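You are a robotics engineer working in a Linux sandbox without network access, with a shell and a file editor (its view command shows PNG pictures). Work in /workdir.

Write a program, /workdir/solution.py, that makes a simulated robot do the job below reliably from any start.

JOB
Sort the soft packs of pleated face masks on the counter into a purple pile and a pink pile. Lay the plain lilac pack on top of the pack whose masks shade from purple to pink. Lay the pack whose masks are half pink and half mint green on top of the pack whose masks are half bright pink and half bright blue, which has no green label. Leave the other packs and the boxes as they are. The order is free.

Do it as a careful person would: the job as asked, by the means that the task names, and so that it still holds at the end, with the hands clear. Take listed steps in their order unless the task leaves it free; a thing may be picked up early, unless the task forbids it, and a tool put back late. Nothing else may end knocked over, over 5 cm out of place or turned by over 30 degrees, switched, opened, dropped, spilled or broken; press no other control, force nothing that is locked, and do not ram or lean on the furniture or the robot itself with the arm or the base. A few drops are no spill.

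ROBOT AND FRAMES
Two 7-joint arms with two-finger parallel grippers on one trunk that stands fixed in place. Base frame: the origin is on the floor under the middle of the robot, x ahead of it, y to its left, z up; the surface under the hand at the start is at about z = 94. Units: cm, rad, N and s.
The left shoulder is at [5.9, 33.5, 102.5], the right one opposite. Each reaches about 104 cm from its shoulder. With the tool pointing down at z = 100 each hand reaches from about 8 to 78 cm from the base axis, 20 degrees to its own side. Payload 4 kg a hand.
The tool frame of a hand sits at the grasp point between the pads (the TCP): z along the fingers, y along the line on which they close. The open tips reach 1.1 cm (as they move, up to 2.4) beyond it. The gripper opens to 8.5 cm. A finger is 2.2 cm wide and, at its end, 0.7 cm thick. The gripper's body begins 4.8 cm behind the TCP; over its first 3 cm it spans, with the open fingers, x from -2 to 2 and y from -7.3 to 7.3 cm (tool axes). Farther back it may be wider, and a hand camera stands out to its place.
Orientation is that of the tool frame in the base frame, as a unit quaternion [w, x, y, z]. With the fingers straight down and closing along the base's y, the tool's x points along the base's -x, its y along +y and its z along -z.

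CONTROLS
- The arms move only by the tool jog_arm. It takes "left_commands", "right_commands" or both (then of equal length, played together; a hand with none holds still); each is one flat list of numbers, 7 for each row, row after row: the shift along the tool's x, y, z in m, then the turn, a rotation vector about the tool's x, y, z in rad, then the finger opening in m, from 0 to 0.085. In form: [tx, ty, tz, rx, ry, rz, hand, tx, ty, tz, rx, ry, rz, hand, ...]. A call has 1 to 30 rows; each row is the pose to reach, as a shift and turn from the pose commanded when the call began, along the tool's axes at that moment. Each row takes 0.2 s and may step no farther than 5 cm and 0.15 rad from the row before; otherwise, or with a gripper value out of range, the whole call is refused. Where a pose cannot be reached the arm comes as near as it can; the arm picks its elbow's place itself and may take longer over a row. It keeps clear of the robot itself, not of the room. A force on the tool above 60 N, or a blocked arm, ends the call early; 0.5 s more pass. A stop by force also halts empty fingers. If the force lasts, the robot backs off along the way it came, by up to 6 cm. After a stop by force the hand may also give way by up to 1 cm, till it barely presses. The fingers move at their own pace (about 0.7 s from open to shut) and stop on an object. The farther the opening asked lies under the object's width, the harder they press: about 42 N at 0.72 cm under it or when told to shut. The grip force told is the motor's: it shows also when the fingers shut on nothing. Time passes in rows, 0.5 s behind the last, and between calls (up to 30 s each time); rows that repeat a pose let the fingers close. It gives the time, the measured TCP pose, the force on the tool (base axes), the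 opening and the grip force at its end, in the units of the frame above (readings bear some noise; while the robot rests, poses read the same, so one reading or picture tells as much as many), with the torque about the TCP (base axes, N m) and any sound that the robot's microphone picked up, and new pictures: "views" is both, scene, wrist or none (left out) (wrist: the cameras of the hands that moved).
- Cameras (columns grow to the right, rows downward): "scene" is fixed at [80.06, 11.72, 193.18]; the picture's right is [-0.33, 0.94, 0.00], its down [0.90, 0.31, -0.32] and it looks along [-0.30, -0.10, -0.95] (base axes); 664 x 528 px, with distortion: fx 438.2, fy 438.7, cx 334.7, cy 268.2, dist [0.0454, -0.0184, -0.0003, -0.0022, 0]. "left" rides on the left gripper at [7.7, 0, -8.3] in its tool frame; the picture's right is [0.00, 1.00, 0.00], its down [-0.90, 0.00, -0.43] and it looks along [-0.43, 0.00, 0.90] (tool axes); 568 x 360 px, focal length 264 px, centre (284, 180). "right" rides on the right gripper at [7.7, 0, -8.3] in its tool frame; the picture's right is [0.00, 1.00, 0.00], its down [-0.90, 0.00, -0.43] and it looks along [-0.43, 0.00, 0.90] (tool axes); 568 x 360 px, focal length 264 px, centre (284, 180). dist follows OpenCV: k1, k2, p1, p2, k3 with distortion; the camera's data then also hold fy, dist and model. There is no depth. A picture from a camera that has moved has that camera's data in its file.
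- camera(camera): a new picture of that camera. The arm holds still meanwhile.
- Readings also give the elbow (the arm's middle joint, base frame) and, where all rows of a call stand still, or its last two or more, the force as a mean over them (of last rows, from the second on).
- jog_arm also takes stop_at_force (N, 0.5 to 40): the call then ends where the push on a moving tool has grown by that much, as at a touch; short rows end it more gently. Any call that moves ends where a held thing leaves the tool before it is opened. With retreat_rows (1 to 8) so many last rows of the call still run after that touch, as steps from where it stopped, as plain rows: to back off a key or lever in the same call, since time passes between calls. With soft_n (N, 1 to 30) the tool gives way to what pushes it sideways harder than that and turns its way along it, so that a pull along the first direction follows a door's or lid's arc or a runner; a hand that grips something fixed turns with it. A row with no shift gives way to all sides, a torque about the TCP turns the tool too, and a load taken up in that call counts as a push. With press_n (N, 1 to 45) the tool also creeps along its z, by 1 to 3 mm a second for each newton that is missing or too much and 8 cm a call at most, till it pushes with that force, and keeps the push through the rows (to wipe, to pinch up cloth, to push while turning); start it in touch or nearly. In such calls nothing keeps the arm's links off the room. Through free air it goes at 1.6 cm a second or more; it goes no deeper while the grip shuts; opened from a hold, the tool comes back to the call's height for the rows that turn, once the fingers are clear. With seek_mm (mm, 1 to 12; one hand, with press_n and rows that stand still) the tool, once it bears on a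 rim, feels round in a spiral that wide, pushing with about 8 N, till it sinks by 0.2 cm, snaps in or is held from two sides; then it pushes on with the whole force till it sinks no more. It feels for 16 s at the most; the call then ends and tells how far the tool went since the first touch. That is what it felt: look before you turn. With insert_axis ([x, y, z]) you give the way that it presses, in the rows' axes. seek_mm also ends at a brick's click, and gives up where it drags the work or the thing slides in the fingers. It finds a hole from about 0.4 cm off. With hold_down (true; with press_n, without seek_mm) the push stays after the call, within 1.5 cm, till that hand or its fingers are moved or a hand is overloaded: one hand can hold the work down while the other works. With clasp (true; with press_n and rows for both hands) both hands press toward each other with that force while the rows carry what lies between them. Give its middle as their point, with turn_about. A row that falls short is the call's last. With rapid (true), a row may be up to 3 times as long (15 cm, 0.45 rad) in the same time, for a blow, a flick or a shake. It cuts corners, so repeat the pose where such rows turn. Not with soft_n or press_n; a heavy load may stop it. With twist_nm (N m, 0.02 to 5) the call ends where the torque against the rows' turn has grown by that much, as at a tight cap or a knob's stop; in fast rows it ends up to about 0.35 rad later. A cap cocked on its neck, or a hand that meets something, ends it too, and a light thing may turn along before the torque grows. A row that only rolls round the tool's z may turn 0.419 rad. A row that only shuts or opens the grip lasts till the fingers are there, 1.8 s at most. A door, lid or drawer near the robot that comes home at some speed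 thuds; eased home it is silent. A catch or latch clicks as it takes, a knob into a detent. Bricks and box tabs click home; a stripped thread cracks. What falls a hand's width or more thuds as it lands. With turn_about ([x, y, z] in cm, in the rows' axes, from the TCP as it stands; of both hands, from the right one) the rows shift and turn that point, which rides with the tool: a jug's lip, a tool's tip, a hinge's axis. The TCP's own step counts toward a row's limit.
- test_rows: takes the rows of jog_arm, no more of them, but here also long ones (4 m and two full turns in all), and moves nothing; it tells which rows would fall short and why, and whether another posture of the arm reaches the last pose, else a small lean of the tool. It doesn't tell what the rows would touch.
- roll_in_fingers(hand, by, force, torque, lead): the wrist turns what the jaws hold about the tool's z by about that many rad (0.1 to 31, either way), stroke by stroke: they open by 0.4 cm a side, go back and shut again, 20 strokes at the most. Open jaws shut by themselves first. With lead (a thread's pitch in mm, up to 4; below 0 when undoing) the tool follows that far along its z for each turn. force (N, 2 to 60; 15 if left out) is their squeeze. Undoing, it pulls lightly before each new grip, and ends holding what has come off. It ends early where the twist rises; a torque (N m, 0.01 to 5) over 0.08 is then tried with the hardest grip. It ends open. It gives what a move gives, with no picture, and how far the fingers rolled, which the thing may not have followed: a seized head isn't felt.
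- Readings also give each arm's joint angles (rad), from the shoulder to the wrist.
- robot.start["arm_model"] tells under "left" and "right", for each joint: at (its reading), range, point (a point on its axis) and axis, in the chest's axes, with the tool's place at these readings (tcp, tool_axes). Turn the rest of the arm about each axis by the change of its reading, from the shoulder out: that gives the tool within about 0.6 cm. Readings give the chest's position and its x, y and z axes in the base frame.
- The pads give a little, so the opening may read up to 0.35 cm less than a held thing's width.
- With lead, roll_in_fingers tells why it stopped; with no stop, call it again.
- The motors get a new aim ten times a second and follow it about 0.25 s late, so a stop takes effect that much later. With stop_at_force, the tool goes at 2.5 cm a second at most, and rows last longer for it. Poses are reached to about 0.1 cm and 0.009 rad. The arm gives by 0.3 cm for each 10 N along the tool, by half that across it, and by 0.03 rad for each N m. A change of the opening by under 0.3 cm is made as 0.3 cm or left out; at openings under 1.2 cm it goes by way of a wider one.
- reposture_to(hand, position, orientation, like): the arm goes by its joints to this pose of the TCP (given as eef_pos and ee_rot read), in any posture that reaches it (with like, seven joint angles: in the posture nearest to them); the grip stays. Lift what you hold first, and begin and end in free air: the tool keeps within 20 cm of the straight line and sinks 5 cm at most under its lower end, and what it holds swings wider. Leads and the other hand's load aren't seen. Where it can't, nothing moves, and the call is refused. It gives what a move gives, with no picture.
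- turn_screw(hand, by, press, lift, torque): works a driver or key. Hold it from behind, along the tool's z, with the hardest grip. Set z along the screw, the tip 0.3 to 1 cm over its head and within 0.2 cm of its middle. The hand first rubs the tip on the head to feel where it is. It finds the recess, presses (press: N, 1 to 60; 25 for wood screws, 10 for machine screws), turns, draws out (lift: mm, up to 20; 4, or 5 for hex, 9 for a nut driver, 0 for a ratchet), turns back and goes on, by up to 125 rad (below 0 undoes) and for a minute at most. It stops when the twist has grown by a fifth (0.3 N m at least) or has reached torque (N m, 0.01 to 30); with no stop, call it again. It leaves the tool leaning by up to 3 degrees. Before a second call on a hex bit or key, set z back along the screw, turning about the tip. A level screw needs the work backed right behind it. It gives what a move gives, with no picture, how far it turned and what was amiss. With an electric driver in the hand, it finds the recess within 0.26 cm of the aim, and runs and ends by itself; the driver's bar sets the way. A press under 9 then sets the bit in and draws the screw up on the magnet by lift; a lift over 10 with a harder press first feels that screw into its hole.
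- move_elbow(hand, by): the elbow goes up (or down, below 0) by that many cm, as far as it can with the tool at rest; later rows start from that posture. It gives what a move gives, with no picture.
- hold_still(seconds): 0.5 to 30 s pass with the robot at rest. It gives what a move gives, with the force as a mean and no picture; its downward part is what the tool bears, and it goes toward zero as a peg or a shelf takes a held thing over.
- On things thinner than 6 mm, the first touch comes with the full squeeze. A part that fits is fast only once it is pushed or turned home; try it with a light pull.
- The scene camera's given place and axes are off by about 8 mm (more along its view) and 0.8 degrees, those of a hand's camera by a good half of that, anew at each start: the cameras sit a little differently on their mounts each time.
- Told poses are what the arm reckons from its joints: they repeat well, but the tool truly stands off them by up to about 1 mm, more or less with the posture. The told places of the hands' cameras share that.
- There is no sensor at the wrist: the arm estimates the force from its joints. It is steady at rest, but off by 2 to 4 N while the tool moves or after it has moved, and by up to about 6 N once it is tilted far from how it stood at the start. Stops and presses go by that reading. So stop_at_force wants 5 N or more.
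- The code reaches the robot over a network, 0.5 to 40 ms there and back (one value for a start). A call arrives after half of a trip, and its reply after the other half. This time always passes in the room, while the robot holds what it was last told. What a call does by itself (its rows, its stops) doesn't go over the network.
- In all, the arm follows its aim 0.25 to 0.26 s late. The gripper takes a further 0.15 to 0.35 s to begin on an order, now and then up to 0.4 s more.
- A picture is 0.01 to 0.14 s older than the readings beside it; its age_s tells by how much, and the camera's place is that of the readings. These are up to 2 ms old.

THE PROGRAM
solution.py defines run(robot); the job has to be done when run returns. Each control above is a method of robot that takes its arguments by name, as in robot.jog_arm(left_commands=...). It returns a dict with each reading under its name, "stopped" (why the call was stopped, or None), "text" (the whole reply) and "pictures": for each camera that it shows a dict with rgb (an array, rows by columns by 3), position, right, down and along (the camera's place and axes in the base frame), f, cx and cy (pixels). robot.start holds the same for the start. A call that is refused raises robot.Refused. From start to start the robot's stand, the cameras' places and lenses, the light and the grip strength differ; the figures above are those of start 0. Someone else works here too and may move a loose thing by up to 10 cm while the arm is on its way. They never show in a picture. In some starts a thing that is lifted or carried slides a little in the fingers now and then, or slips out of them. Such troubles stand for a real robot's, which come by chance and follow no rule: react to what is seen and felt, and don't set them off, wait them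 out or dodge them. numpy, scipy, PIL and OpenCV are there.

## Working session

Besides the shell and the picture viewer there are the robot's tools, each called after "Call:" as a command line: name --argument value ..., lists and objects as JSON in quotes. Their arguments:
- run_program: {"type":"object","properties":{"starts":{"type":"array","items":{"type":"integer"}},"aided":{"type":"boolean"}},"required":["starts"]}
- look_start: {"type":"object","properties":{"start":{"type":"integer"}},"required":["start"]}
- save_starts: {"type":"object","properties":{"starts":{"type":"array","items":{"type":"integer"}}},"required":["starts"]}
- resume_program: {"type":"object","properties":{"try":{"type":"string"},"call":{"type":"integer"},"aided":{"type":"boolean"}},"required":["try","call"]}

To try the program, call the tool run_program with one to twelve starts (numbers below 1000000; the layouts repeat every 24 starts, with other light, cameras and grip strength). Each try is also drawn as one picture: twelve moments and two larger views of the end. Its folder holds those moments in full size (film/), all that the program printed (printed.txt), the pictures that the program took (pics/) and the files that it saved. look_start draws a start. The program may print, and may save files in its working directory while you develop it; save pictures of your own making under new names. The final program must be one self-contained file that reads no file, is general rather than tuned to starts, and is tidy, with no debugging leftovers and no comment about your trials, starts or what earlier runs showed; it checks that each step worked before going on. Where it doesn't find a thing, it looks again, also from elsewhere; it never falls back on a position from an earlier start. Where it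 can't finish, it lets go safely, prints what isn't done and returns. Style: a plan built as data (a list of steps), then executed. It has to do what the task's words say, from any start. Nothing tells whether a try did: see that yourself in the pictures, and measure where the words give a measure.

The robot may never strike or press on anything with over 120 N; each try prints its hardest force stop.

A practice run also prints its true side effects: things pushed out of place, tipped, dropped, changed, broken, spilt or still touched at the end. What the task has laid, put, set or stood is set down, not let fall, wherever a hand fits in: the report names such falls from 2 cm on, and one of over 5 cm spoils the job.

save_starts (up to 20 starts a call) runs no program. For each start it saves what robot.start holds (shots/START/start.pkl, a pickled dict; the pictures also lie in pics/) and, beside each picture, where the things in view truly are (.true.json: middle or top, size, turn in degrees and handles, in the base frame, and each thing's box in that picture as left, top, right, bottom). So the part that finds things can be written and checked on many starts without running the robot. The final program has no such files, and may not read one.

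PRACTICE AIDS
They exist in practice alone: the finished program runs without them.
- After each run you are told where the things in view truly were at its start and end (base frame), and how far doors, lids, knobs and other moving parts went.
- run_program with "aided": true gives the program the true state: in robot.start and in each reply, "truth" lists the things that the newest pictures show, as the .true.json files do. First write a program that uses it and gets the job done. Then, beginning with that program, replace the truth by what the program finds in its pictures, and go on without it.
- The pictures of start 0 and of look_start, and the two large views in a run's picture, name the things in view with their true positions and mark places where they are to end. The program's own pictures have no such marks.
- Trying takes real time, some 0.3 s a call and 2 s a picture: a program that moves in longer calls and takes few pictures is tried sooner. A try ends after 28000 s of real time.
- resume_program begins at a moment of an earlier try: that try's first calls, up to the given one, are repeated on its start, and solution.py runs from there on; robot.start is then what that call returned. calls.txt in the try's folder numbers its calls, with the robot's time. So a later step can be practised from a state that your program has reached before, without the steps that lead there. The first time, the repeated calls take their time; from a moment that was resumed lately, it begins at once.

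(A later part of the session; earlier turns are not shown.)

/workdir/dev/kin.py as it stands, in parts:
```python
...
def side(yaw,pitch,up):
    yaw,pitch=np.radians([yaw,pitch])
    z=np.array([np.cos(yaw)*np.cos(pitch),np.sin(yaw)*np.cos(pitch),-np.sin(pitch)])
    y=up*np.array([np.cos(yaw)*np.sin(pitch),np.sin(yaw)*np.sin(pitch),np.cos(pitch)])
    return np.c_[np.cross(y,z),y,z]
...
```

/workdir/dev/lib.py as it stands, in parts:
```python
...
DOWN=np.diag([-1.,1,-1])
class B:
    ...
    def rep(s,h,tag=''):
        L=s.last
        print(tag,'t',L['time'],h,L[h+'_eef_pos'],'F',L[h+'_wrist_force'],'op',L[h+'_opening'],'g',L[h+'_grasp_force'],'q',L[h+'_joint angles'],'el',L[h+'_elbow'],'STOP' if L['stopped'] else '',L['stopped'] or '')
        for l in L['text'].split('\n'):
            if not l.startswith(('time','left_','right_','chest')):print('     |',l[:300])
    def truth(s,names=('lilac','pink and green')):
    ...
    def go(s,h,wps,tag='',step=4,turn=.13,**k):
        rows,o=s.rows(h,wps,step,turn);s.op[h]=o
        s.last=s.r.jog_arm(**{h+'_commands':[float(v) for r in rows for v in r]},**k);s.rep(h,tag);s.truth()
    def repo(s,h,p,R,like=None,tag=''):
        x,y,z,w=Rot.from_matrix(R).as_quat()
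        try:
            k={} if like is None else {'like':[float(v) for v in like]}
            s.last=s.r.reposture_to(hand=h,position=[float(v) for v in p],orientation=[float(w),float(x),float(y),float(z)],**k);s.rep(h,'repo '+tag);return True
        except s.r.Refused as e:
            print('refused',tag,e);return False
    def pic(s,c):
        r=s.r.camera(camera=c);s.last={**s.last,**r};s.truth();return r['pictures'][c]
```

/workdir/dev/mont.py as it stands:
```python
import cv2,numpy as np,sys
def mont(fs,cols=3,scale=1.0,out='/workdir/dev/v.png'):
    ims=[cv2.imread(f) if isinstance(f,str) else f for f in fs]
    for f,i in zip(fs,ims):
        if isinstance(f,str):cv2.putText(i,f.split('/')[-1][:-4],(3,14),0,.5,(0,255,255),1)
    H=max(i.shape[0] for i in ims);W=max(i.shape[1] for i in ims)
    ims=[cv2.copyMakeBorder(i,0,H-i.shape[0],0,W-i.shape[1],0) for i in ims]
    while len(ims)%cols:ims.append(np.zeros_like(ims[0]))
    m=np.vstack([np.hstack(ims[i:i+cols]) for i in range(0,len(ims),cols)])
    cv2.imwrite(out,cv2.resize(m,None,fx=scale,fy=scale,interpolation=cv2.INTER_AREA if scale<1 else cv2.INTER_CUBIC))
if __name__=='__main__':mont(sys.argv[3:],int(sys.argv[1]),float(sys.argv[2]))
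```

View /workdir/dev/v.png

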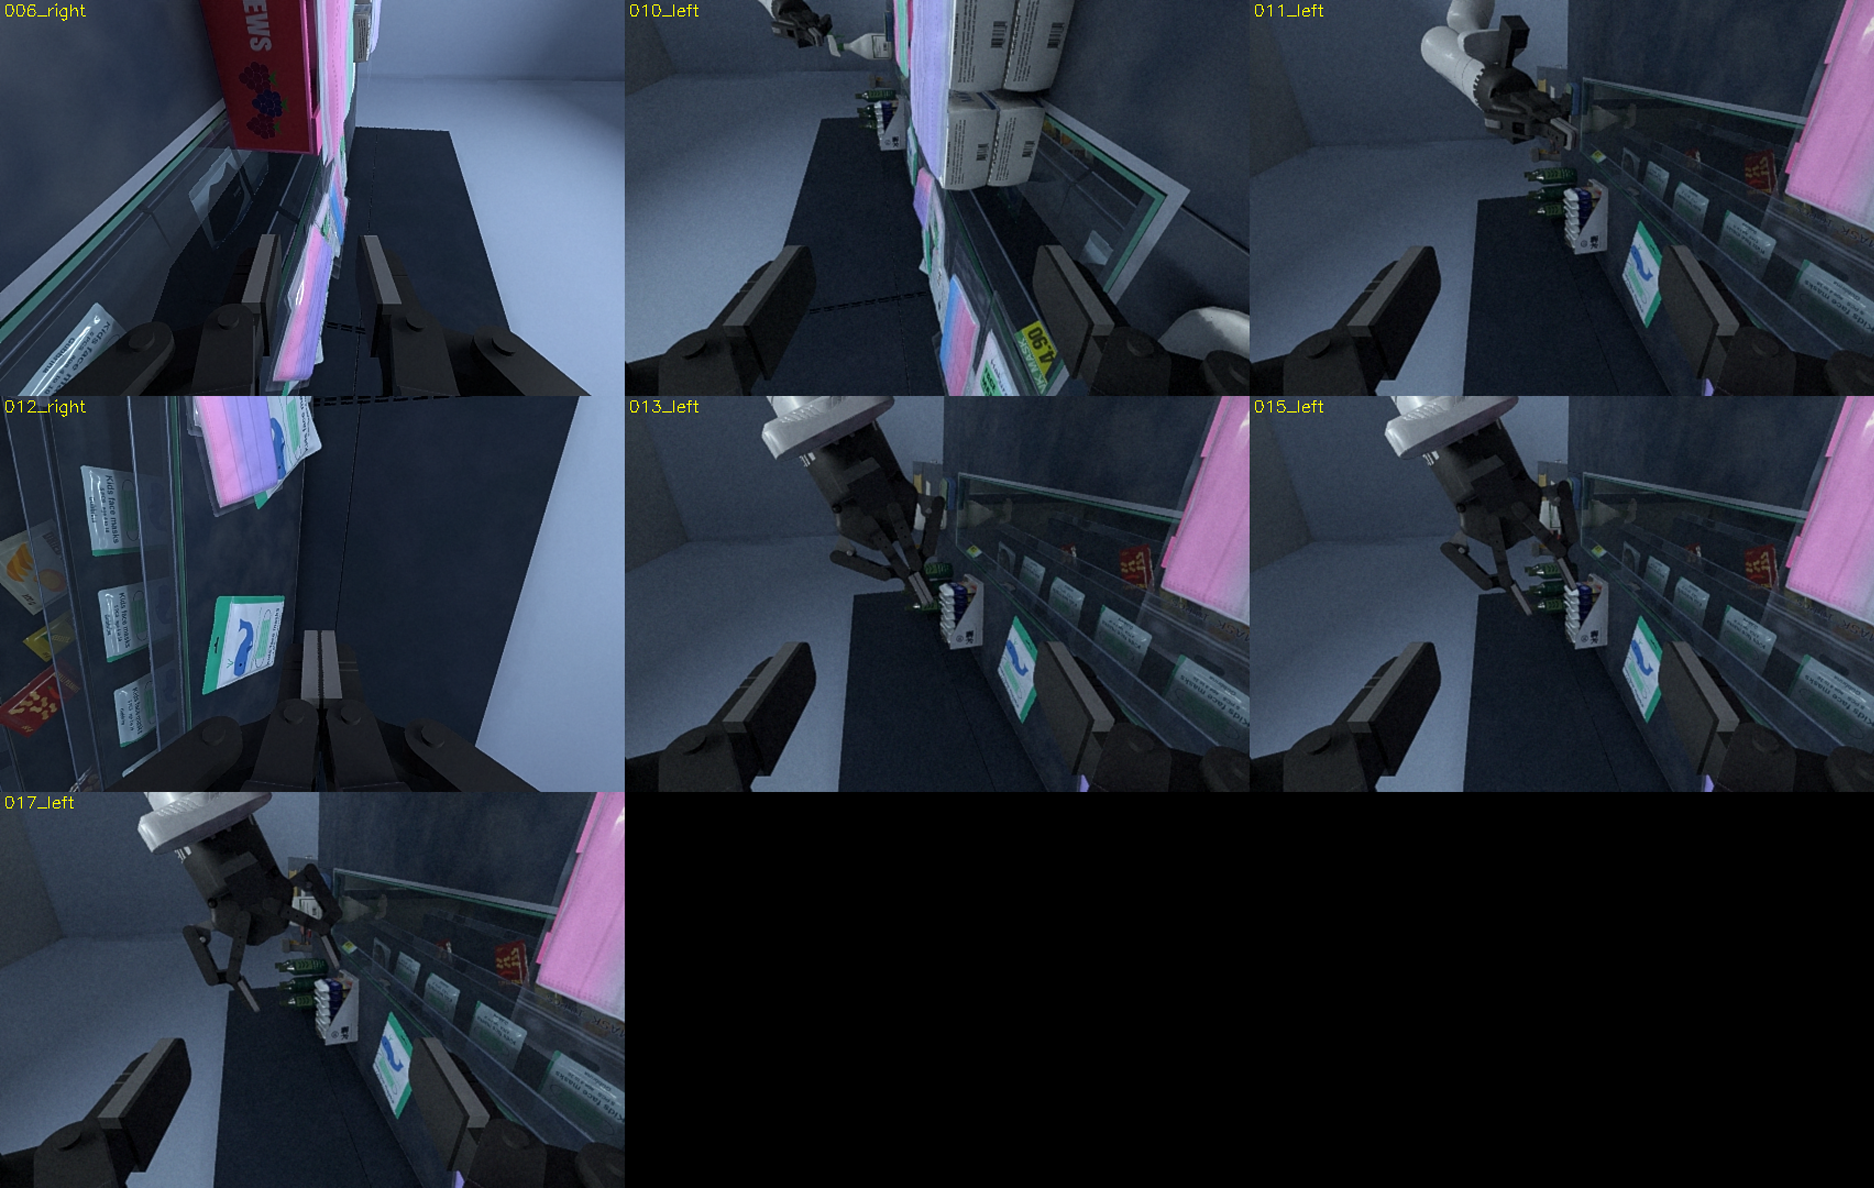

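```bash
cd /workdir; cat > dev/scan.py <<'E'
import sys;sys.path.insert(0,'dev')
from kin import *
def segd2(a,b,c):
    a=a[...,:2];b=b[...,:2];d=b-a;t=np.clip(((c-a)*d).sum(-1)/((d*d).sum(-1)+1e-9),0,1);return np.linalg.norm(a+t[...,None]*d-c,axis=-1)
def margin(h,p,yaw,pitch):
    S=np.array([6,33.5 if h=='left' else -33.5,102.5]);z=side(yaw,pitch,1)[:,2];W=p-31*z
    d=np.linalg.norm(W-S)
    if d>73 or d<24.5:return -9
    u=(W-S)/d;a=(42.08**2-31.43**2+d*d)/(2*d);r=np.sqrt(42.08**2-a*a)
    e1=np.array([0,0,1])-u*u[2];e1/=np.linalg.norm(e1);e2=np.cross(u,e1)
    t=np.radians(np.arange(0,360,5))[:,None];E=S+a*u+r*(np.cos(t)*e1+np.sin(t)*e2)
    j6=np.arccos((W-E)@z/31.43)
    pole=np.array([-3.4,0]);O=S[:2]*[1,-1]
    m=np.minimum.reduce([(2.04-j6)*20,segd2(E,W[None],pole)-6.5,segd2(E,S[None],pole)-7,E[:,2]-108,segd2(E,W[None],O)-12])
    return min(m.max(),segd2(W,p,pole)-6.5,segd2(W,p,O)-12,d-24.5,73-d)
for name,c,tc,tax in(('lilac',[40,22,101.3],[71.6,-4.8,98],[-67,113]),('pg',[40,-6,100.8],[78.2,21.3,97],[11])):
  for h in('left','right'):
   for ax in tax:
    print(name,h,ax)
    print('   yaw  ',' '.join(f'{y:4d}' for y in range(-90,91,10)))
    for pitch in(10,20,30,40,50):
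      for off in ([[0,0],[-5,-5],[5,-5],[0,-5]],):
        out=[]
        for yaw in range(-90,91,10):
            ms=[]
            for o in off:
                o=np.r_[o,0];g=np.array([-10,-3.5*np.sin(np.radians(yaw)),0])
                p=c+o+g;hz=side(yaw,0,1)[:,2]
                ms+=[margin(h,p,yaw,pitch),margin(h,p-6*hz,yaw,pitch),margin(h,p+[0,0,8],yaw,pitch)]
            out.append(min(ms))
        print('   pick',pitch,' '.join(f'{m:4.0f}' if m>0 else '   .' for m in out))
    for pitch in (10,35):
        out=[]
        for yaw in range(-90,91,10):
            g=Rot.from_euler('z',ax,degrees=True).apply([-10,-3.5*np.sin(np.radians(yaw)),0])
            out.append(min(margin(h,tc+np.r_[o,0]+g,yaw+ax,pitch) for o in off))
        print('   put ',pitch,' '.join(f'{m:4.0f}' if m>0 else '   .' for m in out))
E
python3 dev/scan.py
```

```text
lilac left -67
   yaw    -90  -80  -70  -60  -50  -40  -30  -20  -10    0   10   20   30   40   50   60   70   80   90
   pick 10    2    .    .    .    .    .    .    .    .    .    .    .    .    .    2    2    0    .    .
   pick 20    2    .    .    .    .    .    .    .    .    .    .    .    .    0    3    3    2    1    0
   pick 30    3    .    .    .    .    .    .    .    .    .    .    .    .    0    4    4    4    3    1
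   pick 40    4    2    .    .    .    .    .    .    .    .    0    .    .    1    5    6    5    4    3
   pick 50    6    4    2    0    .    .    .    .    .    1    3    2    .    2    6    8    7    6    4
   put  10    .    .    .    .    .    .    1    7   12   18   16   12   10   10   12   15   17   16   14
   put  35    .    .    .    .    .    .    .    5    9   14   17   19   18   17   18   21   18   15   11
lilac left 113
   yaw    -90  -80  -70  -60  -50  -40  -30  -20  -10    0   10   20   30   40   50   60   70   80   90
   pick 10    2    .    .    .    .    .    .    .    .    .    .    .    .    .    2    2    0    .    .
   pick 20    2    .    .    .    .    .    .    .    .    .    .    .    .    0    3    3    2    1    0
   pick 30    3    .    .    .    .    .    .    .    .    .    .    .    .    0    4    4    4    3    1
   pick 40    4    2    .    .    .    .    .    .    .    .    0    .    .    1    5    6    5    4    3
   pick 50    6    4    2    0    .    .    .    .    .    1    3    2    .    2    6    8    7    6    4
   put  10    .    .    .    .    .    .    .    .    .    .    .    .    .    .    .    .    .    .    .
   put  35    .    .    .    .    .    .    .    .    .    .    .    .    .    .    .    .    .    .    .
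lilac right -67
   yaw    -90  -80  -70  -60  -50  -40  -30  -20  -10    0   10   20   30   40   50   60   70   80   90
   pick 10    .    .    .    .    .    .    .    .    .    .    3    .    .    0    .    .    .    .    .
   pick 20    .    .    .    .    .    .    .    .    .    .    2    .    .    0    .    .    .    .    .
   pick 30    .    .    .    .    .    .    .    .    .    .    3    .    .    0    2    .    .    .    3
   pick 40    .    .    .    .    .    .    .    .    .    .    3    .    .    1    6    4    4    5    7
   pick 50    .    .    .    .    .    .    .    .    .    .    4    2    .    2    6   10    9   10   12
   put  10    .    .    .    .    .    .    .    .    .    .    .    1    7   13   16   17   13   10    8
   put  35    .    .    .    .    .    .    .    .    .    .    .    1    6   11   15   19   19   16   15
lilac right 113
   yaw    -90  -80  -70  -60  -50  -40  -30  -20  -10    0   10   20   30   40   50   60   70   80   90
   pick 10    .    .    .    .    .    .    .    .    .    .    3    .    .    0    .    .    .    .    .
   pick 20    .    .    .    .    .    .    .    .    .    .    2    .    .    0    .    .    .    .    .
   pick 30    .    .    .    .    .    .    .    .    .    .    3    .    .    0    2    .    .    .    3
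   pick 40    .    .    .    .    .    .    .    .    .    .    3    .    .    1    6    4    4    5    7
   pick 50    .    .    .    .    .    .    .    .    .    .    4    2    .    2    6   10    9   10   12
   put  10    9   11   15   19   13    8    2    .    .    .    .    .    .    .    .    .    .    .    .
   put  35   16   18   18   15   10    6    1    .    .    .    .    .    .    .    .    .    .    .    .
pg left 11
   yaw    -90  -80  -70  -60  -50  -40  -30  -20  -10    0   10   20   30   40   50   60   70   80   90
   pick 10    .    .    .    .    .    .    .    .    .    .    2    .    .    .    .    .    .    .    .
   pick 20    .    .    .    .    .    .    .    .    .    .    3    .    .    .    .    .    .    .    .
   pick 30    0    .    .    .    .    .    .    .    .    .    2    .    .    .    .    .    .    .    .
   pick 40    4    1    .    .    .    1    .    .    .    1    4    .    .    .    .    .    .    .    .
   pick 50    8    6    5    4    4    5    1    .    0    3    5    0    .    .    .    .    .    .    .
   put  10   10   16   18   13    9    6    5    6    8   13   18   17   12    7    1    .    .    .    .
   put  35    9   14   18   18   15   13   12   13   15   18   19   15   10    6    1    .    .    .    .
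pg right 11
   yaw    -90  -80  -70  -60  -50  -40  -30  -20  -10    0   10   20   30   40   50   60   70   80   90
   pick 10    .    .    .    .    .    1    .    .    .    .    .    .    .    .    .    .    .    .    .
   pick 20    .    .    .    .    .    2    .    .    .    .    .    .    .    .    .    .    .    .    .
   pick 30    .    .    1    .    0    2    .    .    .    .    .    .    .    .    .    .    .    .    0
   pick 40    .    1    3    2    3    4    .    .    .    1    0    .    .    .    .    .    .    .    2
   pick 50    0    2    4    6    6    5    1    .    0    3    4    1    .    .    .    .    0    2    5
   put  10    .    .    .    .    .    .    0    6   11   16   19   20   19   19   17   13    8    3    .
   put  35    .    .    .    .    .    .    .    3    7   11   14   15   15   14   12    9    5    1    .
```

```bash
cd /workdir; sed -i "s/if not l.startswith(('time','left_','right_','chest'))/if not l.startswith(('time','left_','right_','chest')) and 'joints allow' not in l/" dev/lib.py; cat > dev/e2.py <<'E'
def run(robot):
    b=B(robot)
    b.go('left',[([38,45,125],DOWN,None)])
    b.repo('left',[36,45,115],side(-90,25,1))
    b.go('left',[([37,41,103],side(-90,14,1),None)],views='wrist')
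    b.go('right',[([31,22,112],DOWN,0),([31,22,104.8],DOWN,0)],tag='above near end')
    b.go('right',[([31,22,102.8],DOWN,0)],step=.3,tag='press near end');b.pic('left')
    b.go('right',[([31,22,105],DOWN,0)],step=.3)
    b.go('right',[([31,22,107],DOWN,0),([51.3,22,107],DOWN,0),([51.3,22,104.5],DOWN,0)],tag='above flap')
    b.go('right',[([51.3,22,103.9],DOWN,0)],step=.3,tag='tip at 101.5')
    b.go('right',[([51.3,22,102.6],DOWN,0)],step=.3,tag='press flap');b.pic('left')
    b.go('right',[([51.3,22,105],DOWN,0)],step=.3)
    b.go('right',[([51.3,22,108],DOWN,0),([39,13,108],DOWN,0),([39,13,102.5],DOWN,0)],tag='beside')
    b.go('right',[([39,15.9,102.5],DOWN,0)],step=.3,tag='push rim')
    b.go('right',[([39,13,102.5],DOWN,0),([39,13,115],DOWN,0),([42,-30,120],DOWN,8.5)])
    b.repo('right',[36,-26,115],side(95,25,-1))
    b.go('right',[([36,-23,102.5],side(95,14,-1),None)],views='wrist')
    b.go('right',[([33,-15,100.5],side(105,14,-1),None)],views='wrist')
E
cat dev/lib.py dev/e2.py > solution.py
```

```text
(no output)
```

Call:
run_program --starts '[0]' --aided true

```text
start 0: the program crashed; ended at 20 s after 5 calls; force stops 0; side effects: none; picture: runs/004_start0/film.png
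truly, at the start (base frame, cm): lilac mask pack middle [40.0, 22.0, 101.3], turned -90.0 degrees; purple and pink mask pack middle [71.6, -4.8, 96.2], turned 23.0 degrees; pink and green mask pack middle [40.1, -6.0, 100.5], turned -90.0 degrees; pink and blue mask pack middle [78.2, 21.3, 96.0], turned 101.0 degrees; soap box middle [38.5, 22.0, 99.1], turned -90.0 degrees; soap box middle [45.5, 22.0, 99.1], turned -90.0 degrees; soap box middle [38.5, 22.0, 95.7], turned -90.0 degrees; soap box middle [45.5, 22.0, 95.7], turned -90.0 degrees; pink sweets box middle [38.5, -6.0, 96.7], turned 0.0 degrees; berry chew bar middle [38.0, -6.0, 95.2], turned -1.0 degrees; berry chew bar middle [40.5, -6.0, 95.2], turned 0.0 degrees; berry chew bar middle [43.0, -6.0, 95.2], turned 1.0 degrees; kitchen scale tare button middle [45.9, 42.5, 95.9], slid to -0.0 (shut 0.0, open 0.2); kitchen scale middle [54.5, 48.0, 94.9], turned -90.0 degrees; green-label mask pack middle [74.4, 32.8, 95.2], turned 95.0 degrees; green-label mask pack middle [72.0, 3.0, 95.5], turned 6.0 degrees
truly, at the end (base frame, cm): lilac mask pack middle [40.0, 22.0, 100.5]; purple and pink mask pack middle [71.6, -4.8, 96.2], turned 23.0 degrees; pink and green mask pack middle [40.1, -6.0, 100.5], turned -90.0 degrees; pink and blue mask pack middle [78.2, 21.3, 96.0], turned 101.0 degrees; soap box middle [38.5, 22.0, 99.1], turned -90.0 degrees; soap box middle [38.5, 22.0, 95.7], turned -90.0 degrees; kitchen scale tare button middle [45.9, 42.5, 95.9], slid to -0.0 (shut 0.0, open 0.2); soap box middle [45.5, 22.0, 99.1], turned -90.0 degrees; soap box middle [45.5, 22.0, 95.7], turned -90.0 degrees; kitchen scale middle [54.5, 48.0, 94.9], turned -90.0 degrees; pink sweets box middle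 [38.5, -6.0, 96.7], turned 0.0 degrees; green-label mask pack middle [74.4, 32.8, 95.2], turned 95.0 degrees
truly, parts that move: kitchen scale tare button slides from 0 (shut) to 2 (open) mm: -0 at the start, -0 to -0 on the way, -0 at the end
 t 3.3 left [38.05, 44.91, 124.97] F [-0.4, -1.6, 0.3] op 8.51 g 0.1 q [-1.222, 0.389, -1.515, 1.044, 0.438, 2.033, 3.058] el [10.2, 47.91, 141.58]  
     T lilac mask pack [40.0, 22.0, 101.3] [12.5, 25.0, 1.1] -90.0 0 [100.8, 101.9]
     T pink and green mask pack [40.1, -6.0, 100.5] [12.5, 24.8, 1.9] -90.0 0 [99.5, 101.4]
repo  t 13.7 left [35.96, 44.98, 115.02] F [-1.3, -1.1, 1.5] op 8.51 g 0.0 q [1.511, -1.035, 1.529, 1.449, -0.101, 1.742, -0.031] el [4.99, 68.9, 124.5]  
 t 15.0 left [37.04, 40.9, 102.96] F [-1.4, -3.2, 1.0] op 8.51 g 0.1 q [1.538, -1.314, 1.67, 1.71, -0.012, 1.464, 0.112] el [5.9, 73.61, 113.81]  
     T lilac mask pack [40.0, 22.0, 101.3] [12.5, 25.0, 1.1] -90.0 0 [100.8, 101.9]
     T pink and green mask pack [40.1, -6.0, 100.5] [12.5, 24.8, 1.9] -90.0 0 [99.5, 101.4]
above near end t 18.1 right [31.02, 21.99, 104.83] F [-1.9, 0.1, -0.8] op 0.0 g 31.5 q [1.107, 0.771, -0.106, 0.705, 0.075, 1.67, 1.965] el [19.6, -7.11, 132.69]  
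     T lilac mask pack [40.0, 22.0, 101.3] [12.5, 25.0, 1.1] -90.0 0 [100.8, 101.9]
     T pink and green mask pack [40.1, -6.0, 100.5] [12.5, 24.8, 1.9] -90.0 0 [99.5, 101.4]
press near end t 20.0 right [31.01, 22.02, 102.81] F [-1.7, 0.9, 0.1] op 0.0 g 31.2 q [1.101, 0.768, -0.112, 0.775, 0.077, 1.604, 1.96] el [19.7, -7.21, 132.79]  
Traceback (most recent call last):
  File "solution.py", line 52, in run
    b.go('right',[([31,22,102.8],DOWN,0)],step=.3,tag='press near end');b.pic('left')
    ~~~~^^^^^^^^^^^^^^^^^^^^^^^^^^^^^^^^^^^^^^^^^^^^^^^^^^^^^^^^^^^^^^^
  File "solution.py", line 36, in go
    s.last=s.r.jog_arm(**{h+'_commands':[float(v) for r in rows for v in r]},**k);s.rep(h,tag);s.truth()
                                                                                               ~~~~~~~^^
  File "solution.py", line 22, in truth
    if any(n in t['name'] for n in names):print('     T',t['name'],t['centre'],t['size'],t['yaw'],t['tilt'],t['foot_top_z'])
                                                                               ~^^^^^^^^
KeyError: 'size'
```

```bash
cd /workdir; d=$(ls -d runs/*|tail -1); grep -v "T pink" $d/printed.txt | sed 's/ q \[.*//' ; python3 dev/mont.py 3 1.1 $(ls $d/pics/*{left,right}.png | grep -v 000_ | sort)
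```

```text
 t 3.3 left [38.05, 44.91, 124.97] F [-0.4, -1.6, 0.3] op 8.51 g 0.1
     T lilac mask pack [40.0, 22.0, 101.3] [12.5, 25.0, 1.1] -90.0 0 [100.8, 101.9]
repo  t 13.7 left [35.96, 44.98, 115.02] F [-1.3, -1.1, 1.5] op 8.51 g 0.0
 t 15.0 left [37.04, 40.9, 102.96] F [-1.4, -3.2, 1.0] op 8.51 g 0.1
     T lilac mask pack [40.0, 22.0, 101.3] [12.5, 25.0, 1.1] -90.0 0 [100.8, 101.9]
above near end t 18.1 right [31.02, 21.99, 104.83] F [-1.9, 0.1, -0.8] op 0.0 g 31.5
     T lilac mask pack [40.0, 22.0, 101.3] [12.5, 25.0, 1.1] -90.0 0 [100.8, 101.9]
press near end t 20.0 right [31.01, 22.02, 102.81] F [-1.7, 0.9, 0.1] op 0.0 g 31.2
Traceback (most recent call last):
  File "solution.py", line 52, in run
    b.go('right',[([31,22,102.8],DOWN,0)],step=.3,tag='press near end');b.pic('left')
    ~~~~^^^^^^^^^^^^^^^^^^^^^^^^^^^^^^^^^^^^^^^^^^^^^^^^^^^^^^^^^^^^^^^
  File "solution.py", line 36, in go
    s.last=s.r.jog_arm(**{h+'_commands':[float(v) for r in rows for v in r]},**k);s.rep(h,tag);s.truth()
                                                                                               ~~~~~~~^^
  File "solution.py", line 22, in truth
    if any(n in t['name'] for n in names):print('     T',t['name'],t['centre'],t['size'],t['yaw'],t['tilt'],t['foot_top_z'])
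                                                                               ~^^^^^^^^
KeyError: 'size'
```

View /workdir/dev/v.png

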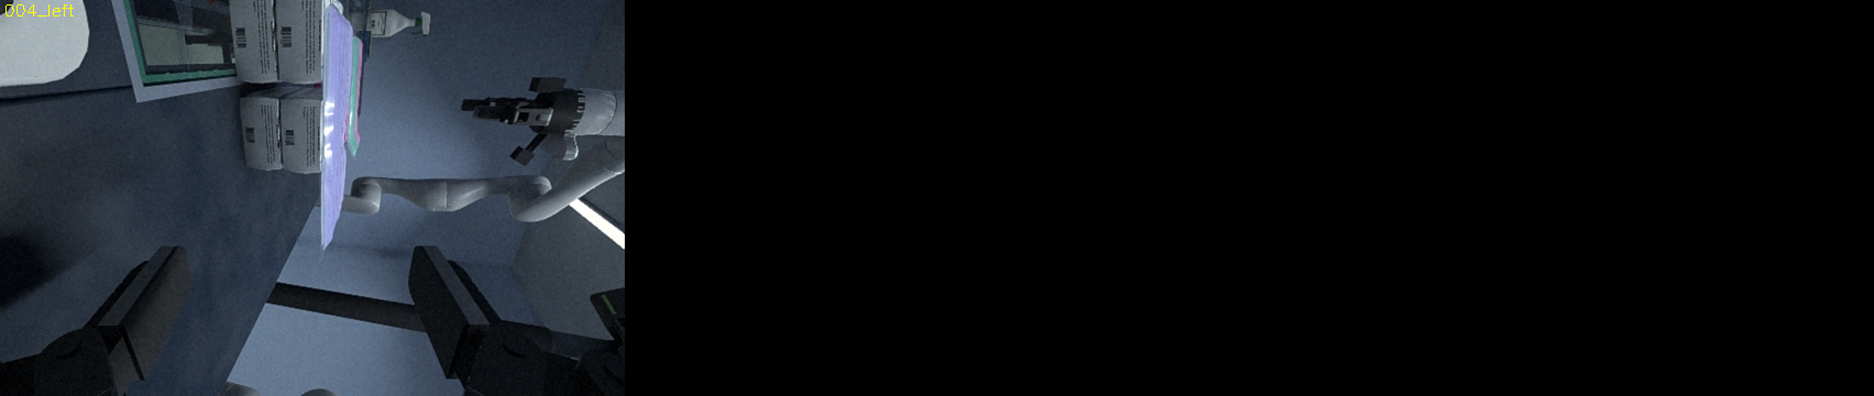

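```bash
cd /workdir; sed -i "s/print('     T',t\['name'\].*/print('     T',*[v for k,v in t.items() if k!='box'])/" dev/lib.py; cat dev/lib.py dev/e2.py > solution.py
```

```text
(no output)
```

Call:
run_program --starts '[0]' --aided true

```text
start 0: the program crashed; ended at 25 s after 9 calls; force stops 0; side effects: none; picture: runs/005_start0/film.png
truly, at the start (base frame, cm): lilac mask pack middle [40.0, 22.0, 101.3], turned -90.0 degrees; purple and pink mask pack middle [71.6, -4.8, 96.2], turned 23.0 degrees; pink and green mask pack middle [40.1, -6.0, 100.5], turned -90.0 degrees; pink and blue mask pack middle [78.2, 21.3, 96.0], turned 101.0 degrees; soap box middle [38.5, 22.0, 99.1], turned -90.0 degrees; soap box middle [45.5, 22.0, 99.1], turned -90.0 degrees; soap box middle [38.5, 22.0, 95.7], turned -90.0 degrees; soap box middle [45.5, 22.0, 95.7], turned -90.0 degrees; pink sweets box middle [38.5, -6.0, 96.7], turned 0.0 degrees; berry chew bar middle [38.0, -6.0, 95.2], turned -1.0 degrees; berry chew bar middle [40.5, -6.0, 95.2], turned 0.0 degrees; berry chew bar middle [43.0, -6.0, 95.2], turned 1.0 degrees; kitchen scale tare button middle [45.9, 42.5, 95.9], slid to -0.0 (shut 0.0, open 0.2); kitchen scale middle [54.5, 48.0, 94.9], turned -90.0 degrees; green-label mask pack middle [74.4, 32.8, 95.2], turned 95.0 degrees; green-label mask pack middle [72.0, 3.0, 95.5], turned 6.0 degrees
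truly, at the end (base frame, cm): lilac mask pack middle [40.0, 22.0, 100.5]; purple and pink mask pack middle [71.6, -4.8, 96.2], turned 23.0 degrees; pink and green mask pack middle [40.1, -6.0, 100.5], turned -90.0 degrees; pink and blue mask pack middle [78.2, 21.3, 96.0], turned 101.0 degrees; soap box middle [38.5, 22.0, 99.1], turned -90.0 degrees; soap box middle [45.5, 22.0, 99.1], turned -90.0 degrees; soap box middle [38.5, 22.0, 95.7], turned -90.0 degrees; kitchen scale tare button middle [45.9, 42.5, 95.9], slid to -0.0 (shut 0.0, open 0.2); soap box middle [45.5, 22.0, 95.7], turned -90.0 degrees; kitchen scale middle [54.5, 48.0, 94.9], turned -90.0 degrees; pink sweets box middle [38.5, -6.0, 96.7], turned 0.0 degrees; green-label mask pack middle [74.4, 32.8, 95.2], turned 95.0 degrees; green-label mask pack middle [72.0, 3.0, 95.5], turned 6.0 degrees
truly, parts that move: kitchen scale tare button slides from 0 (shut) to 2 (open) mm: -0 at the start, -0 to -0 on the way, -0 at the end
mask pack [40.1, -6.0, 100.5] [12.5, 24.8, 1.9] -90.0 0 [99.5, 101.4]
press near end t 20.0 right [31.01, 22.02, 102.81] F [-1.7, 0.9, 0.1] op 0.0 g 31.2 q [1.101, 0.768, -0.112, 0.775, 0.077, 1.604, 1.96] el [19.7, -7.21, 132.79]  
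     T lilac mask pack [40.0, 22.0, 100.5] [[52.5, 15.8, 100.9], [52.4, 28.3, 100.7], [28.2, 28.2, 97.7], [28.2, 15.8, 97.6]] 101.9
     T pink and green mask pack [40.1, -6.0, 100.5] [12.5, 24.8, 1.9] -90.0 0 [99.5, 101.4]
     T lilac mask pack [40.0, 22.0, 100.5] [[52.5, 15.8, 100.9], [52.4, 28.3, 100.7], [28.2, 28.2, 97.6], [28.2, 15.8, 97.6]] 101.9
     T pink and green mask pack [40.1, -6.0, 100.5] [12.5, 24.8, 1.9] -90.0 0 [99.5, 101.4]
 t 22.4 right [30.97, 22.02, 105.05] F [-1.0, -0.2, -0.1] op 0.0 g 31.9 q [1.103, 0.763, -0.115, 0.716, 0.08, 1.658, 1.967] el [19.59, -7.32, 132.99]  
     T lilac mask pack [40.0, 22.0, 100.5] [[52.5, 15.8, 100.8], [52.4, 28.3, 100.7], [28.2, 28.2, 97.7], [28.1, 15.8, 97.6]] 101.9
     T pink and green mask pack [40.1, -6.0, 100.5] [12.5, 24.8, 1.9] -90.0 0 [99.5, 101.4]
above flap t 24.5 right [39.94, 21.84, 106.81] F [-0.7, -0.4, -0.2] op 0.0 g 31.4 q [1.011, 1.063, -0.096, 0.019, 0.087, 2.059, 2.122] el [26.0, -2.1, 123.0]  
     | right hand out of reach, approached as far as the arm can: row 4 (row 4: joint 4, 6 at its end (1 is at the shoulder); short by 1.2 cm and 0.0 rad)
     T lilac mask pack [40.0, 22.0, 100.5] [[52.5, 15.8, 100.8], [52.4, 28.3, 100.7], [28.2, 28.2, 97.7], [28.1, 15.8, 97.6]] 101.9
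     T pink and green mask pack [40.1, -6.0, 100.5] [12.5, 24.8, 1.9] -90.0 0 [99.5, 101.4]
Traceback (most recent call last):
  File "solution.py", line 55, in run
    b.go('right',[([51.3,22,103.9],DOWN,0)],step=.3,tag='tip at 101.5')
    ~~~~^^^^^^^^^^^^^^^^^^^^^^^^^^^^^^^^^^^^^^^^^^^^^^^^^^^^^^^^^^^^^^^
  File "solution.py", line 36, in go
    s.last=s.r.jog_arm(**{h+'_commands':[float(v) for r in rows for v in r]},**k);s.rep(h,tag);s.truth()
           ~~~~~~~~~~~^^^^^^^^^^^^^^^^^^^^^^^^^^^^^^^^^^^^^^^^^^^^^^^^^^^^^^^^^^^
Refused: commands must be a list of 7 to 210 entries
```

```bash
cd /workdir; d=$(ls -d runs/*|tail -1); grep -v "T pink" $d/printed.txt | sed 's/ q \[.*//' |uniq; python3 dev/mont.py 3 1.1 $(ls $d/pics/*{left,right}.png | grep -v 000_ | sort)
```

```text
 t 3.3 left [38.05, 44.91, 124.97] F [-0.4, -1.6, 0.3] op 8.51 g 0.1
     T lilac mask pack [40.0, 22.0, 101.3] [12.5, 25.0, 1.1] -90.0 0 [100.8, 101.9]
repo  t 13.7 left [35.96, 44.98, 115.02] F [-1.3, -1.1, 1.5] op 8.51 g 0.0
 t 15.0 left [37.04, 40.9, 102.96] F [-1.4, -3.2, 1.0] op 8.51 g 0.1
     T lilac mask pack [40.0, 22.0, 101.3] [12.5, 25.0, 1.1] -90.0 0 [100.8, 101.9]
above near end t 18.1 right [31.02, 21.99, 104.83] F [-1.9, 0.1, -0.8] op 0.0 g 31.5
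     T lilac mask pack [40.0, 22.0, 101.3] [12.5, 25.0, 1.1] -90.0 0 [100.8, 101.9]
press near end t 20.0 right [31.01, 22.02, 102.81] F [-1.7, 0.9, 0.1] op 0.0 g 31.2
     T lilac mask pack [40.0, 22.0, 100.5] [[52.5, 15.8, 100.9], [52.4, 28.3, 100.7], [28.2, 28.2, 97.7], [28.2, 15.8, 97.6]] 101.9
     T lilac mask pack [40.0, 22.0, 100.5] [[52.5, 15.8, 100.9], [52.4, 28.3, 100.7], [28.2, 28.2, 97.6], [28.2, 15.8, 97.6]] 101.9
 t 22.4 right [30.97, 22.02, 105.05] F [-1.0, -0.2, -0.1] op 0.0 g 31.9
     T lilac mask pack [40.0, 22.0, 100.5] [[52.5, 15.8, 100.8], [52.4, 28.3, 100.7], [28.2, 28.2, 97.7], [28.1, 15.8, 97.6]] 101.9
above flap t 24.5 right [39.94, 21.84, 106.81] F [-0.7, -0.4, -0.2] op 0.0 g 31.4
     | right hand out of reach, approached as far as the arm can: row 4 (row 4: joint 4, 6 at its end (1 is at the shoulder); short by 1.2 cm and 0.0 rad)
     T lilac mask pack [40.0, 22.0, 100.5] [[52.5, 15.8, 100.8], [52.4, 28.3, 100.7], [28.2, 28.2, 97.7], [28.1, 15.8, 97.6]] 101.9
Traceback (most recent call last):
  File "solution.py", line 55, in run
    b.go('right',[([51.3,22,103.9],DOWN,0)],step=.3,tag='tip at 101.5')
    ~~~~^^^^^^^^^^^^^^^^^^^^^^^^^^^^^^^^^^^^^^^^^^^^^^^^^^^^^^^^^^^^^^^
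  File "solution.py", line 36, in go
    s.last=s.r.jog_arm(**{h+'_commands':[float(v) for r in rows for v in r]},**k);s.rep(h,tag);s.truth()
           ~~~~~~~~~~~^^^^^^^^^^^^^^^^^^^^^^^^^^^^^^^^^^^^^^^^^^^^^^^^^^^^^^^^^^^
Refused: commands must be a list of 7 to 210 entries
```

View /workdir/dev/v.png

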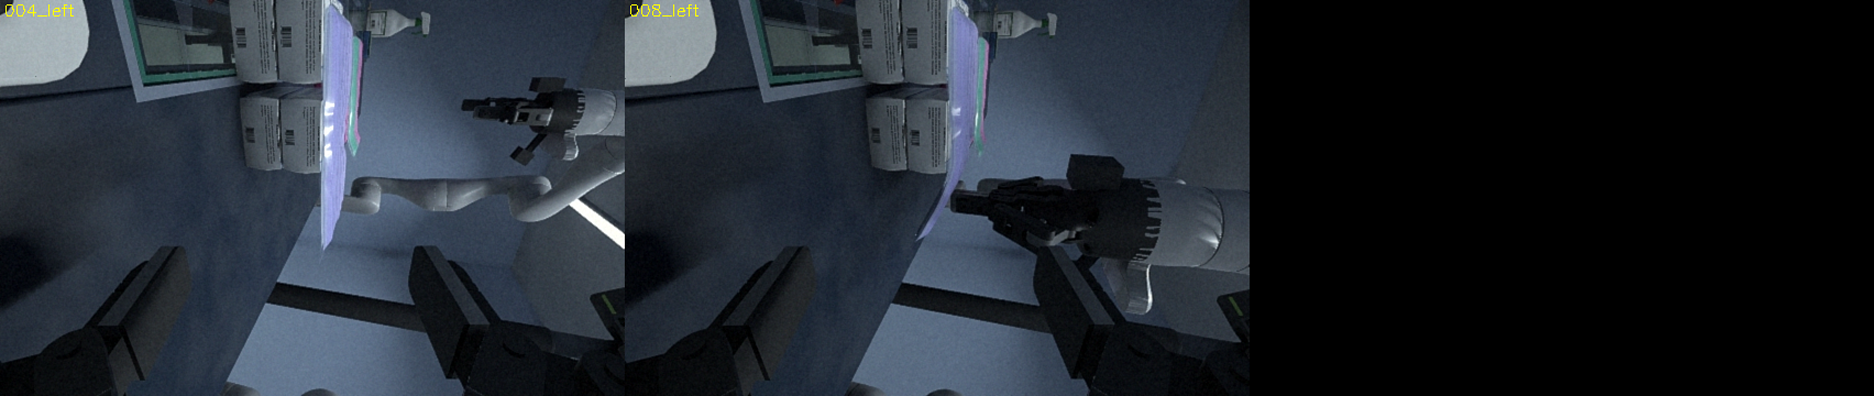

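```bash
cd /workdir; cat > dev/e3.py <<'E'
def run(robot):
    b=B(robot)
    b.go('left',[([38,45,125],DOWN,None)])
    b.repo('left',[44,30,112],side(-100,14,1))
    R=side(5,42,1);h=side(5,0,1)[:,2];p=np.array([29.3,-6,101.2])
    b.repo('right',p-5*h+[0,0,9],R)
    b.go('right',[(p-5*h,R,5.5)],views='wrist');b.pic('left')
    b.go('right',[(p,R,5.5)],step=1,views='wrist');b.pic('left')
    b.go('right',[(p,R,0)],views='wrist');b.pic('left')
    b.go('right',[(p+[1,0,6],R,0)],step=1);b.pic('left')
    b.go('right',[(p+[6,0,18],R,0)],step=1.5,views='both');b.pic('left')
    b.go('right',[(p+[10,0,18],side(5,10,1),0)],step=1.5,views='both');b.pic('left')
    b.go('right',[(p+[10,0,18],side(5,-10,1),0)],step=1.5);b.pic('left')
    b.go('right',[(p+[10,0,18],side(5,-10,1),0)]*15,step=1.5)
E
cat dev/lib.py dev/e3.py > solution.py
```

```text
(no output)
```

Call:
run_program --starts '[0]' --aided true

```text
start 0: the program ran to its end; ended at 31 s after 18 calls; force stops 0; side effects: masks pinkgreen is still touched; picture: runs/006_start0/film.png
truly, at the start (base frame, cm): lilac mask pack middle [40.0, 22.0, 101.3], turned -90.0 degrees; purple and pink mask pack middle [71.6, -4.8, 96.2], turned 23.0 degrees; pink and green mask pack middle [40.1, -6.0, 100.5], turned -90.0 degrees; pink and blue mask pack middle [78.2, 21.3, 96.0], turned 101.0 degrees; soap box middle [38.5, 22.0, 99.1], turned -90.0 degrees; soap box middle [45.5, 22.0, 99.1], turned -90.0 degrees; soap box middle [38.5, 22.0, 95.7], turned -90.0 degrees; soap box middle [45.5, 22.0, 95.7], turned -90.0 degrees; pink sweets box middle [38.5, -6.0, 96.7], turned 0.0 degrees; berry chew bar middle [38.0, -6.0, 95.2], turned -1.0 degrees; berry chew bar middle [40.5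, -6.0, 95.2], turned 0.0 degrees; berry chew bar middle [43.0, -6.0, 95.2], turned 1.0 degrees; kitchen scale tare button middle [45.9, 42.5, 95.9], slid to -0.0 (shut 0.0, open 0.2); kitchen scale middle [54.5, 48.0, 94.9], turned -90.0 degrees; green-label mask pack middle [74.4, 32.8, 95.2], turned 95.0 degrees; green-label mask pack middle [72.0, 3.0, 95.5], turned 6.0 degrees
truly, at the end (base frame, cm): lilac mask pack middle [40.0, 22.0, 101.3], turned -90.0 degrees; purple and pink mask pack middle [71.6, -4.8, 96.2], turned 23.0 degrees; pink and green mask pack middle [47.0, -5.9, 114.1]; pink and blue mask pack middle [78.2, 21.3, 96.0], turned 101.0 degrees; soap box middle [45.5, 22.0, 99.1], turned -90.0 degrees; soap box middle [38.5, 22.0, 99.1], turned -90.0 degrees; soap box middle [45.5, 22.0, 95.7], turned -90.0 degrees; soap box middle [38.5, 22.0, 95.7], turned -90.0 degrees; kitchen scale tare button middle [45.9, 42.5, 95.9], slid to -0.0 (shut 0.0, open 0.2); pink sweets box middle [38.5, -6.0, 96.7], turned 0.0 degrees; berry chew bar middle [40.5, -6.0, 95.2], turned 0.0 degrees; berry chew bar middle [38.0, -6.0, 95.2], turned -1.0 degrees; kitchen scale middle [54.5, 48.0, 94.9], turned -90.0 degrees; green-label mask pack middle [74.4, 32.8, 95.2], turned 95.0 degrees; green-label mask pack middle [72.0, 3.0, 95.5], turned 6.0 degrees
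truly, parts that move: kitchen scale tare button slides from 0 (shut) to 2 (open) mm: -0 at the start, -0 to -0 on the way, -0 at the end
6], [51.4, 0.3, 97.6], [28.6, 0.0, 107.5], [29.1, -11.7, 108.3]] 108.6
     T lilac mask pack [40.0, 22.0, 101.3] [12.5, 25.0, 1.1] -90.0 0 [100.8, 101.9]
     T pink and green mask pack [39.8, -5.9, 102.0] [[51.4, -12.1, 97.6], [51.4, 0.4, 97.6], [28.6, 0.0, 107.5], [29.1, -11.7, 108.3]] 108.6
 t 24.4 right [35.32, -5.94, 119.24] F [0.9, 1.9, 0.3] op 0.15 g 35.9 q [-0.752, -0.822, -0.857, 1.81, -0.583, 1.045, 1.527] el [-17.31, -12.31, 130.77]  
     T lilac mask pack [40.0, 22.0, 101.3] [12.5, 25.0, 1.1] -90.0 0 [100.8, 101.9]
     T pink and green mask pack [41.3, -6.3, 110.2] [[46.6, -13.1, 99.3], [46.5, -0.6, 98.7], [33.7, 0.1, 119.7], [34.3, -11.6, 120.8]] 121.0
     T lilac mask pack [40.0, 22.0, 101.3] [12.5, 25.0, 1.1] -90.0 0 [100.8, 101.9]
     T pink and green mask pack [41.3, -6.3, 110.2] [[46.7, -13.0, 99.3], [46.5, -0.6, 98.7], [33.7, 0.1, 119.7], [34.3, -11.6, 120.7]] 121.0
 t 26.0 right [39.24, -5.98, 119.13] F [1.6, 1.9, 1.2] op 0.15 g 35.6 q [-0.682, -1.014, -1.026, 2.232, -0.956, 0.197, 1.719] el [-22.5, -11.0, 124.29]  
     T lilac mask pack [40.0, 22.0, 101.3] [12.5, 25.0, 1.1] -90.0 0 [100.8, 101.9]
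     T pink and green mask pack [46.8, -6.0, 112.5] [[52.2, -12.4, 102.0], [52.5, 0.0, 101.9], [37.5, 0.0, 119.1], [37.6, -11.7, 120.1]] 120.1
     T lilac mask pack [40.0, 22.0, 101.3] [12.5, 25.0, 1.1] -90.0 0 [100.8, 101.9]
     T pink and green mask pack [46.8, -6.0, 112.5] [[52.7, -12.4, 102.1], [52.7, 0.0, 101.9], [37.6, 0.0, 119.4], [37.6, -11.7, 120.0]] 120.0
 t 27.6 right [39.34, -5.99, 119.23] F [0.7, 1.6, 1.5] op 0.15 g 36.2 q [-0.766, -0.998, -1.436, 2.421, -0.902, -0.525, 1.396] el [-20.5, -8.99, 124.71]  
     T lilac mask pack [40.0, 22.0, 101.3] [12.5, 25.0, 1.1] -90.0 0 [100.8, 101.9]
     T pink and green mask pack [47.4, -5.9, 114.3] [[54.0, -12.0, 104.6], [54.0, 0.4, 104.6], [37.6, 0.0, 119.2], [37.6, -11.7, 119.4]] 120.3
     T lilac mask pack [40.0, 22.0, 101.3] [12.5, 25.0, 1.1] -90.0 0 [100.8, 101.9]
     T pink and green mask pack [47.4, -5.9, 114.3] [[54.0, -12.0, 104.5], [54.0, 0.4, 104.6], [37.6, 0.0, 119.2], [37.6, -11.7, 119.4]] 120.3
 t 31.2 right [39.35, -6.01, 119.26] F [0.4, 1.4, 1.7] op 0.11 g 35.3 q [-0.766, -0.998, -1.435, 2.421, -0.904, -0.522, 1.4] el [-20.5, -8.99, 124.71]  
     T lilac mask pack [40.0, 22.0, 101.3] [12.5, 25.0, 1.1] -90.0 0 [100.8, 101.9]
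     T pink and green mask pack [47.0, -5.9, 114.1] [[52.5, -12.0, 103.7], [52.6, 0.5, 104.0], [37.7, 0.0, 119.5], [37.6, -11.7, 119.4]] 120.4
```

```bash
cd /workdir; d=$(ls -d runs/*|tail -1); grep -v "T lilac" $d/printed.txt  |uniq; python3 dev/mont.py 4 .85 $(ls $d/pics/*{left,right}.png | grep -v 000_ | sort)
```

```text
 t 3.3 left [38.05, 44.91, 124.97] F [-0.4, -1.6, 0.3] op 8.51 g 0.1 q [-1.222, 0.389, -1.515, 1.044, 0.438, 2.033, 3.058] el [10.2, 47.91, 141.58]  
     T pink and green mask pack [40.1, -6.0, 100.5] [12.5, 24.8, 1.9] -90.0 0 [99.5, 101.4]
repo  t 12.2 left [44.01, 30.0, 112.03] F [-2.9, -1.1, 1.5] op 8.51 g 0.0 q [-1.033, 0.796, -0.866, 1.508, -0.616, 1.66, 0.476] el [20.59, 58.9, 132.3]  
repo  t 16.1 right [24.39, -6.47, 110.22] F [1.2, 1.3, 1.0] op 8.51 g 0.0 q [-0.478, -1.082, -0.812, 2.077, -0.6, 1.052, 1.389] el [-27.49, -16.49, 121.81]  
 t 17.2 right [24.27, -6.47, 101.18] F [-0.5, 1.7, 1.0] op 5.53 g 0.0 q [-0.485, -1.185, -0.988, 2.276, -0.775, 0.883, 1.407] el [-29.1, -15.49, 117.81]  
     T pink and green mask pack [40.1, -6.0, 100.5] [12.5, 24.8, 1.9] -90.0 0 [99.5, 101.4]
 t 19.0 right [29.28, -5.93, 101.21] F [0.6, 2.2, 0.1] op 5.53 g 0.0 q [-0.616, -1.063, -1.084, 2.271, -0.838, 0.737, 1.513] el [-24.7, -12.31, 122.49]  
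     T pink and green mask pack [40.1, -6.0, 100.5] [12.5, 24.8, 1.9] -90.0 0 [99.5, 101.4]
 t 20.3 right [29.37, -6.05, 101.4] F [1.2, 2.2, 3.8] op 0.25 g 37.9 q [-0.616, -1.065, -1.08, 2.271, -0.834, 0.733, 1.513] el [-24.81, -12.32, 122.39]  
     T pink and green mask pack [39.6, -6.0, 100.0] [[51.9, -12.1, 98.7], [51.8, 0.3, 98.7], [27.6, -0.2, 102.1], [27.9, -11.8, 102.5]] 102.8
     T pink and green mask pack [39.6, -6.0, 100.0] [[51.9, -12.1, 98.6], [51.9, 0.3, 98.7], [27.6, -0.2, 102.1], [27.9, -11.8, 102.5]] 102.8
 t 22.1 right [30.25, -5.99, 106.98] F [1.1, 0.7, -0.9] op 0.11 g 35.9 q [-0.63, -1.007, -0.951, 2.147, -0.73, 0.86, 1.517] el [-23.5, -12.51, 124.51]  
     T pink and green mask pack [39.8, -5.9, 102.0] [[51.4, -12.1, 97.6], [51.4, 0.3, 97.6], [28.6, 0.0, 107.5], [29.1, -11.7, 108.3]] 108.6
     T pink and green mask pack [39.8, -5.9, 102.0] [[51.4, -12.1, 97.6], [51.4, 0.4, 97.6], [28.6, 0.0, 107.5], [29.1, -11.7, 108.3]] 108.6
 t 24.4 right [35.32, -5.94, 119.24] F [0.9, 1.9, 0.3] op 0.15 g 35.9 q [-0.752, -0.822, -0.857, 1.81, -0.583, 1.045, 1.527] el [-17.31, -12.31, 130.77]  
     T pink and green mask pack [41.3, -6.3, 110.2] [[46.6, -13.1, 99.3], [46.5, -0.6, 98.7], [33.7, 0.1, 119.7], [34.3, -11.6, 120.8]] 121.0
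     T pink and green mask pack [41.3, -6.3, 110.2] [[46.7, -13.0, 99.3], [46.5, -0.6, 98.7], [33.7, 0.1, 119.7], [34.3, -11.6, 120.7]] 121.0
 t 26.0 right [39.24, -5.98, 119.13] F [1.6, 1.9, 1.2] op 0.15 g 35.6 q [-0.682, -1.014, -1.026, 2.232, -0.956, 0.197, 1.719] el [-22.5, -11.0, 124.29]  
     T pink and green mask pack [46.8, -6.0, 112.5] [[52.2, -12.4, 102.0], [52.5, 0.0, 101.9], [37.5, 0.0, 119.1], [37.6, -11.7, 120.1]] 120.1
     T pink and green mask pack [46.8, -6.0, 112.5] [[52.7, -12.4, 102.1], [52.7, 0.0, 101.9], [37.6, 0.0, 119.4], [37.6, -11.7, 120.0]] 120.0
 t 27.6 right [39.34, -5.99, 119.23] F [0.7, 1.6, 1.5] op 0.15 g 36.2 q [-0.766, -0.998, -1.436, 2.421, -0.902, -0.525, 1.396] el [-20.5, -8.99, 124.71]  
     T pink and green mask pack [47.4, -5.9, 114.3] [[54.0, -12.0, 104.6], [54.0, 0.4, 104.6], [37.6, 0.0, 119.2], [37.6, -11.7, 119.4]] 120.3
     T pink and green mask pack [47.4, -5.9, 114.3] [[54.0, -12.0, 104.5], [54.0, 0.4, 104.6], [37.6, 0.0, 119.2], [37.6, -11.7, 119.4]] 120.3
 t 31.2 right [39.35, -6.01, 119.26] F [0.4, 1.4, 1.7] op 0.11 g 35.3 q [-0.766, -0.998, -1.435, 2.421, -0.904, -0.522, 1.4] el [-20.5, -8.99, 124.71]  
     T pink and green mask pack [47.0, -5.9, 114.1] [[52.5, -12.0, 103.7], [52.6, 0.5, 104.0], [37.7, 0.0, 119.5], [37.6, -11.7, 119.4]] 120.4
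```

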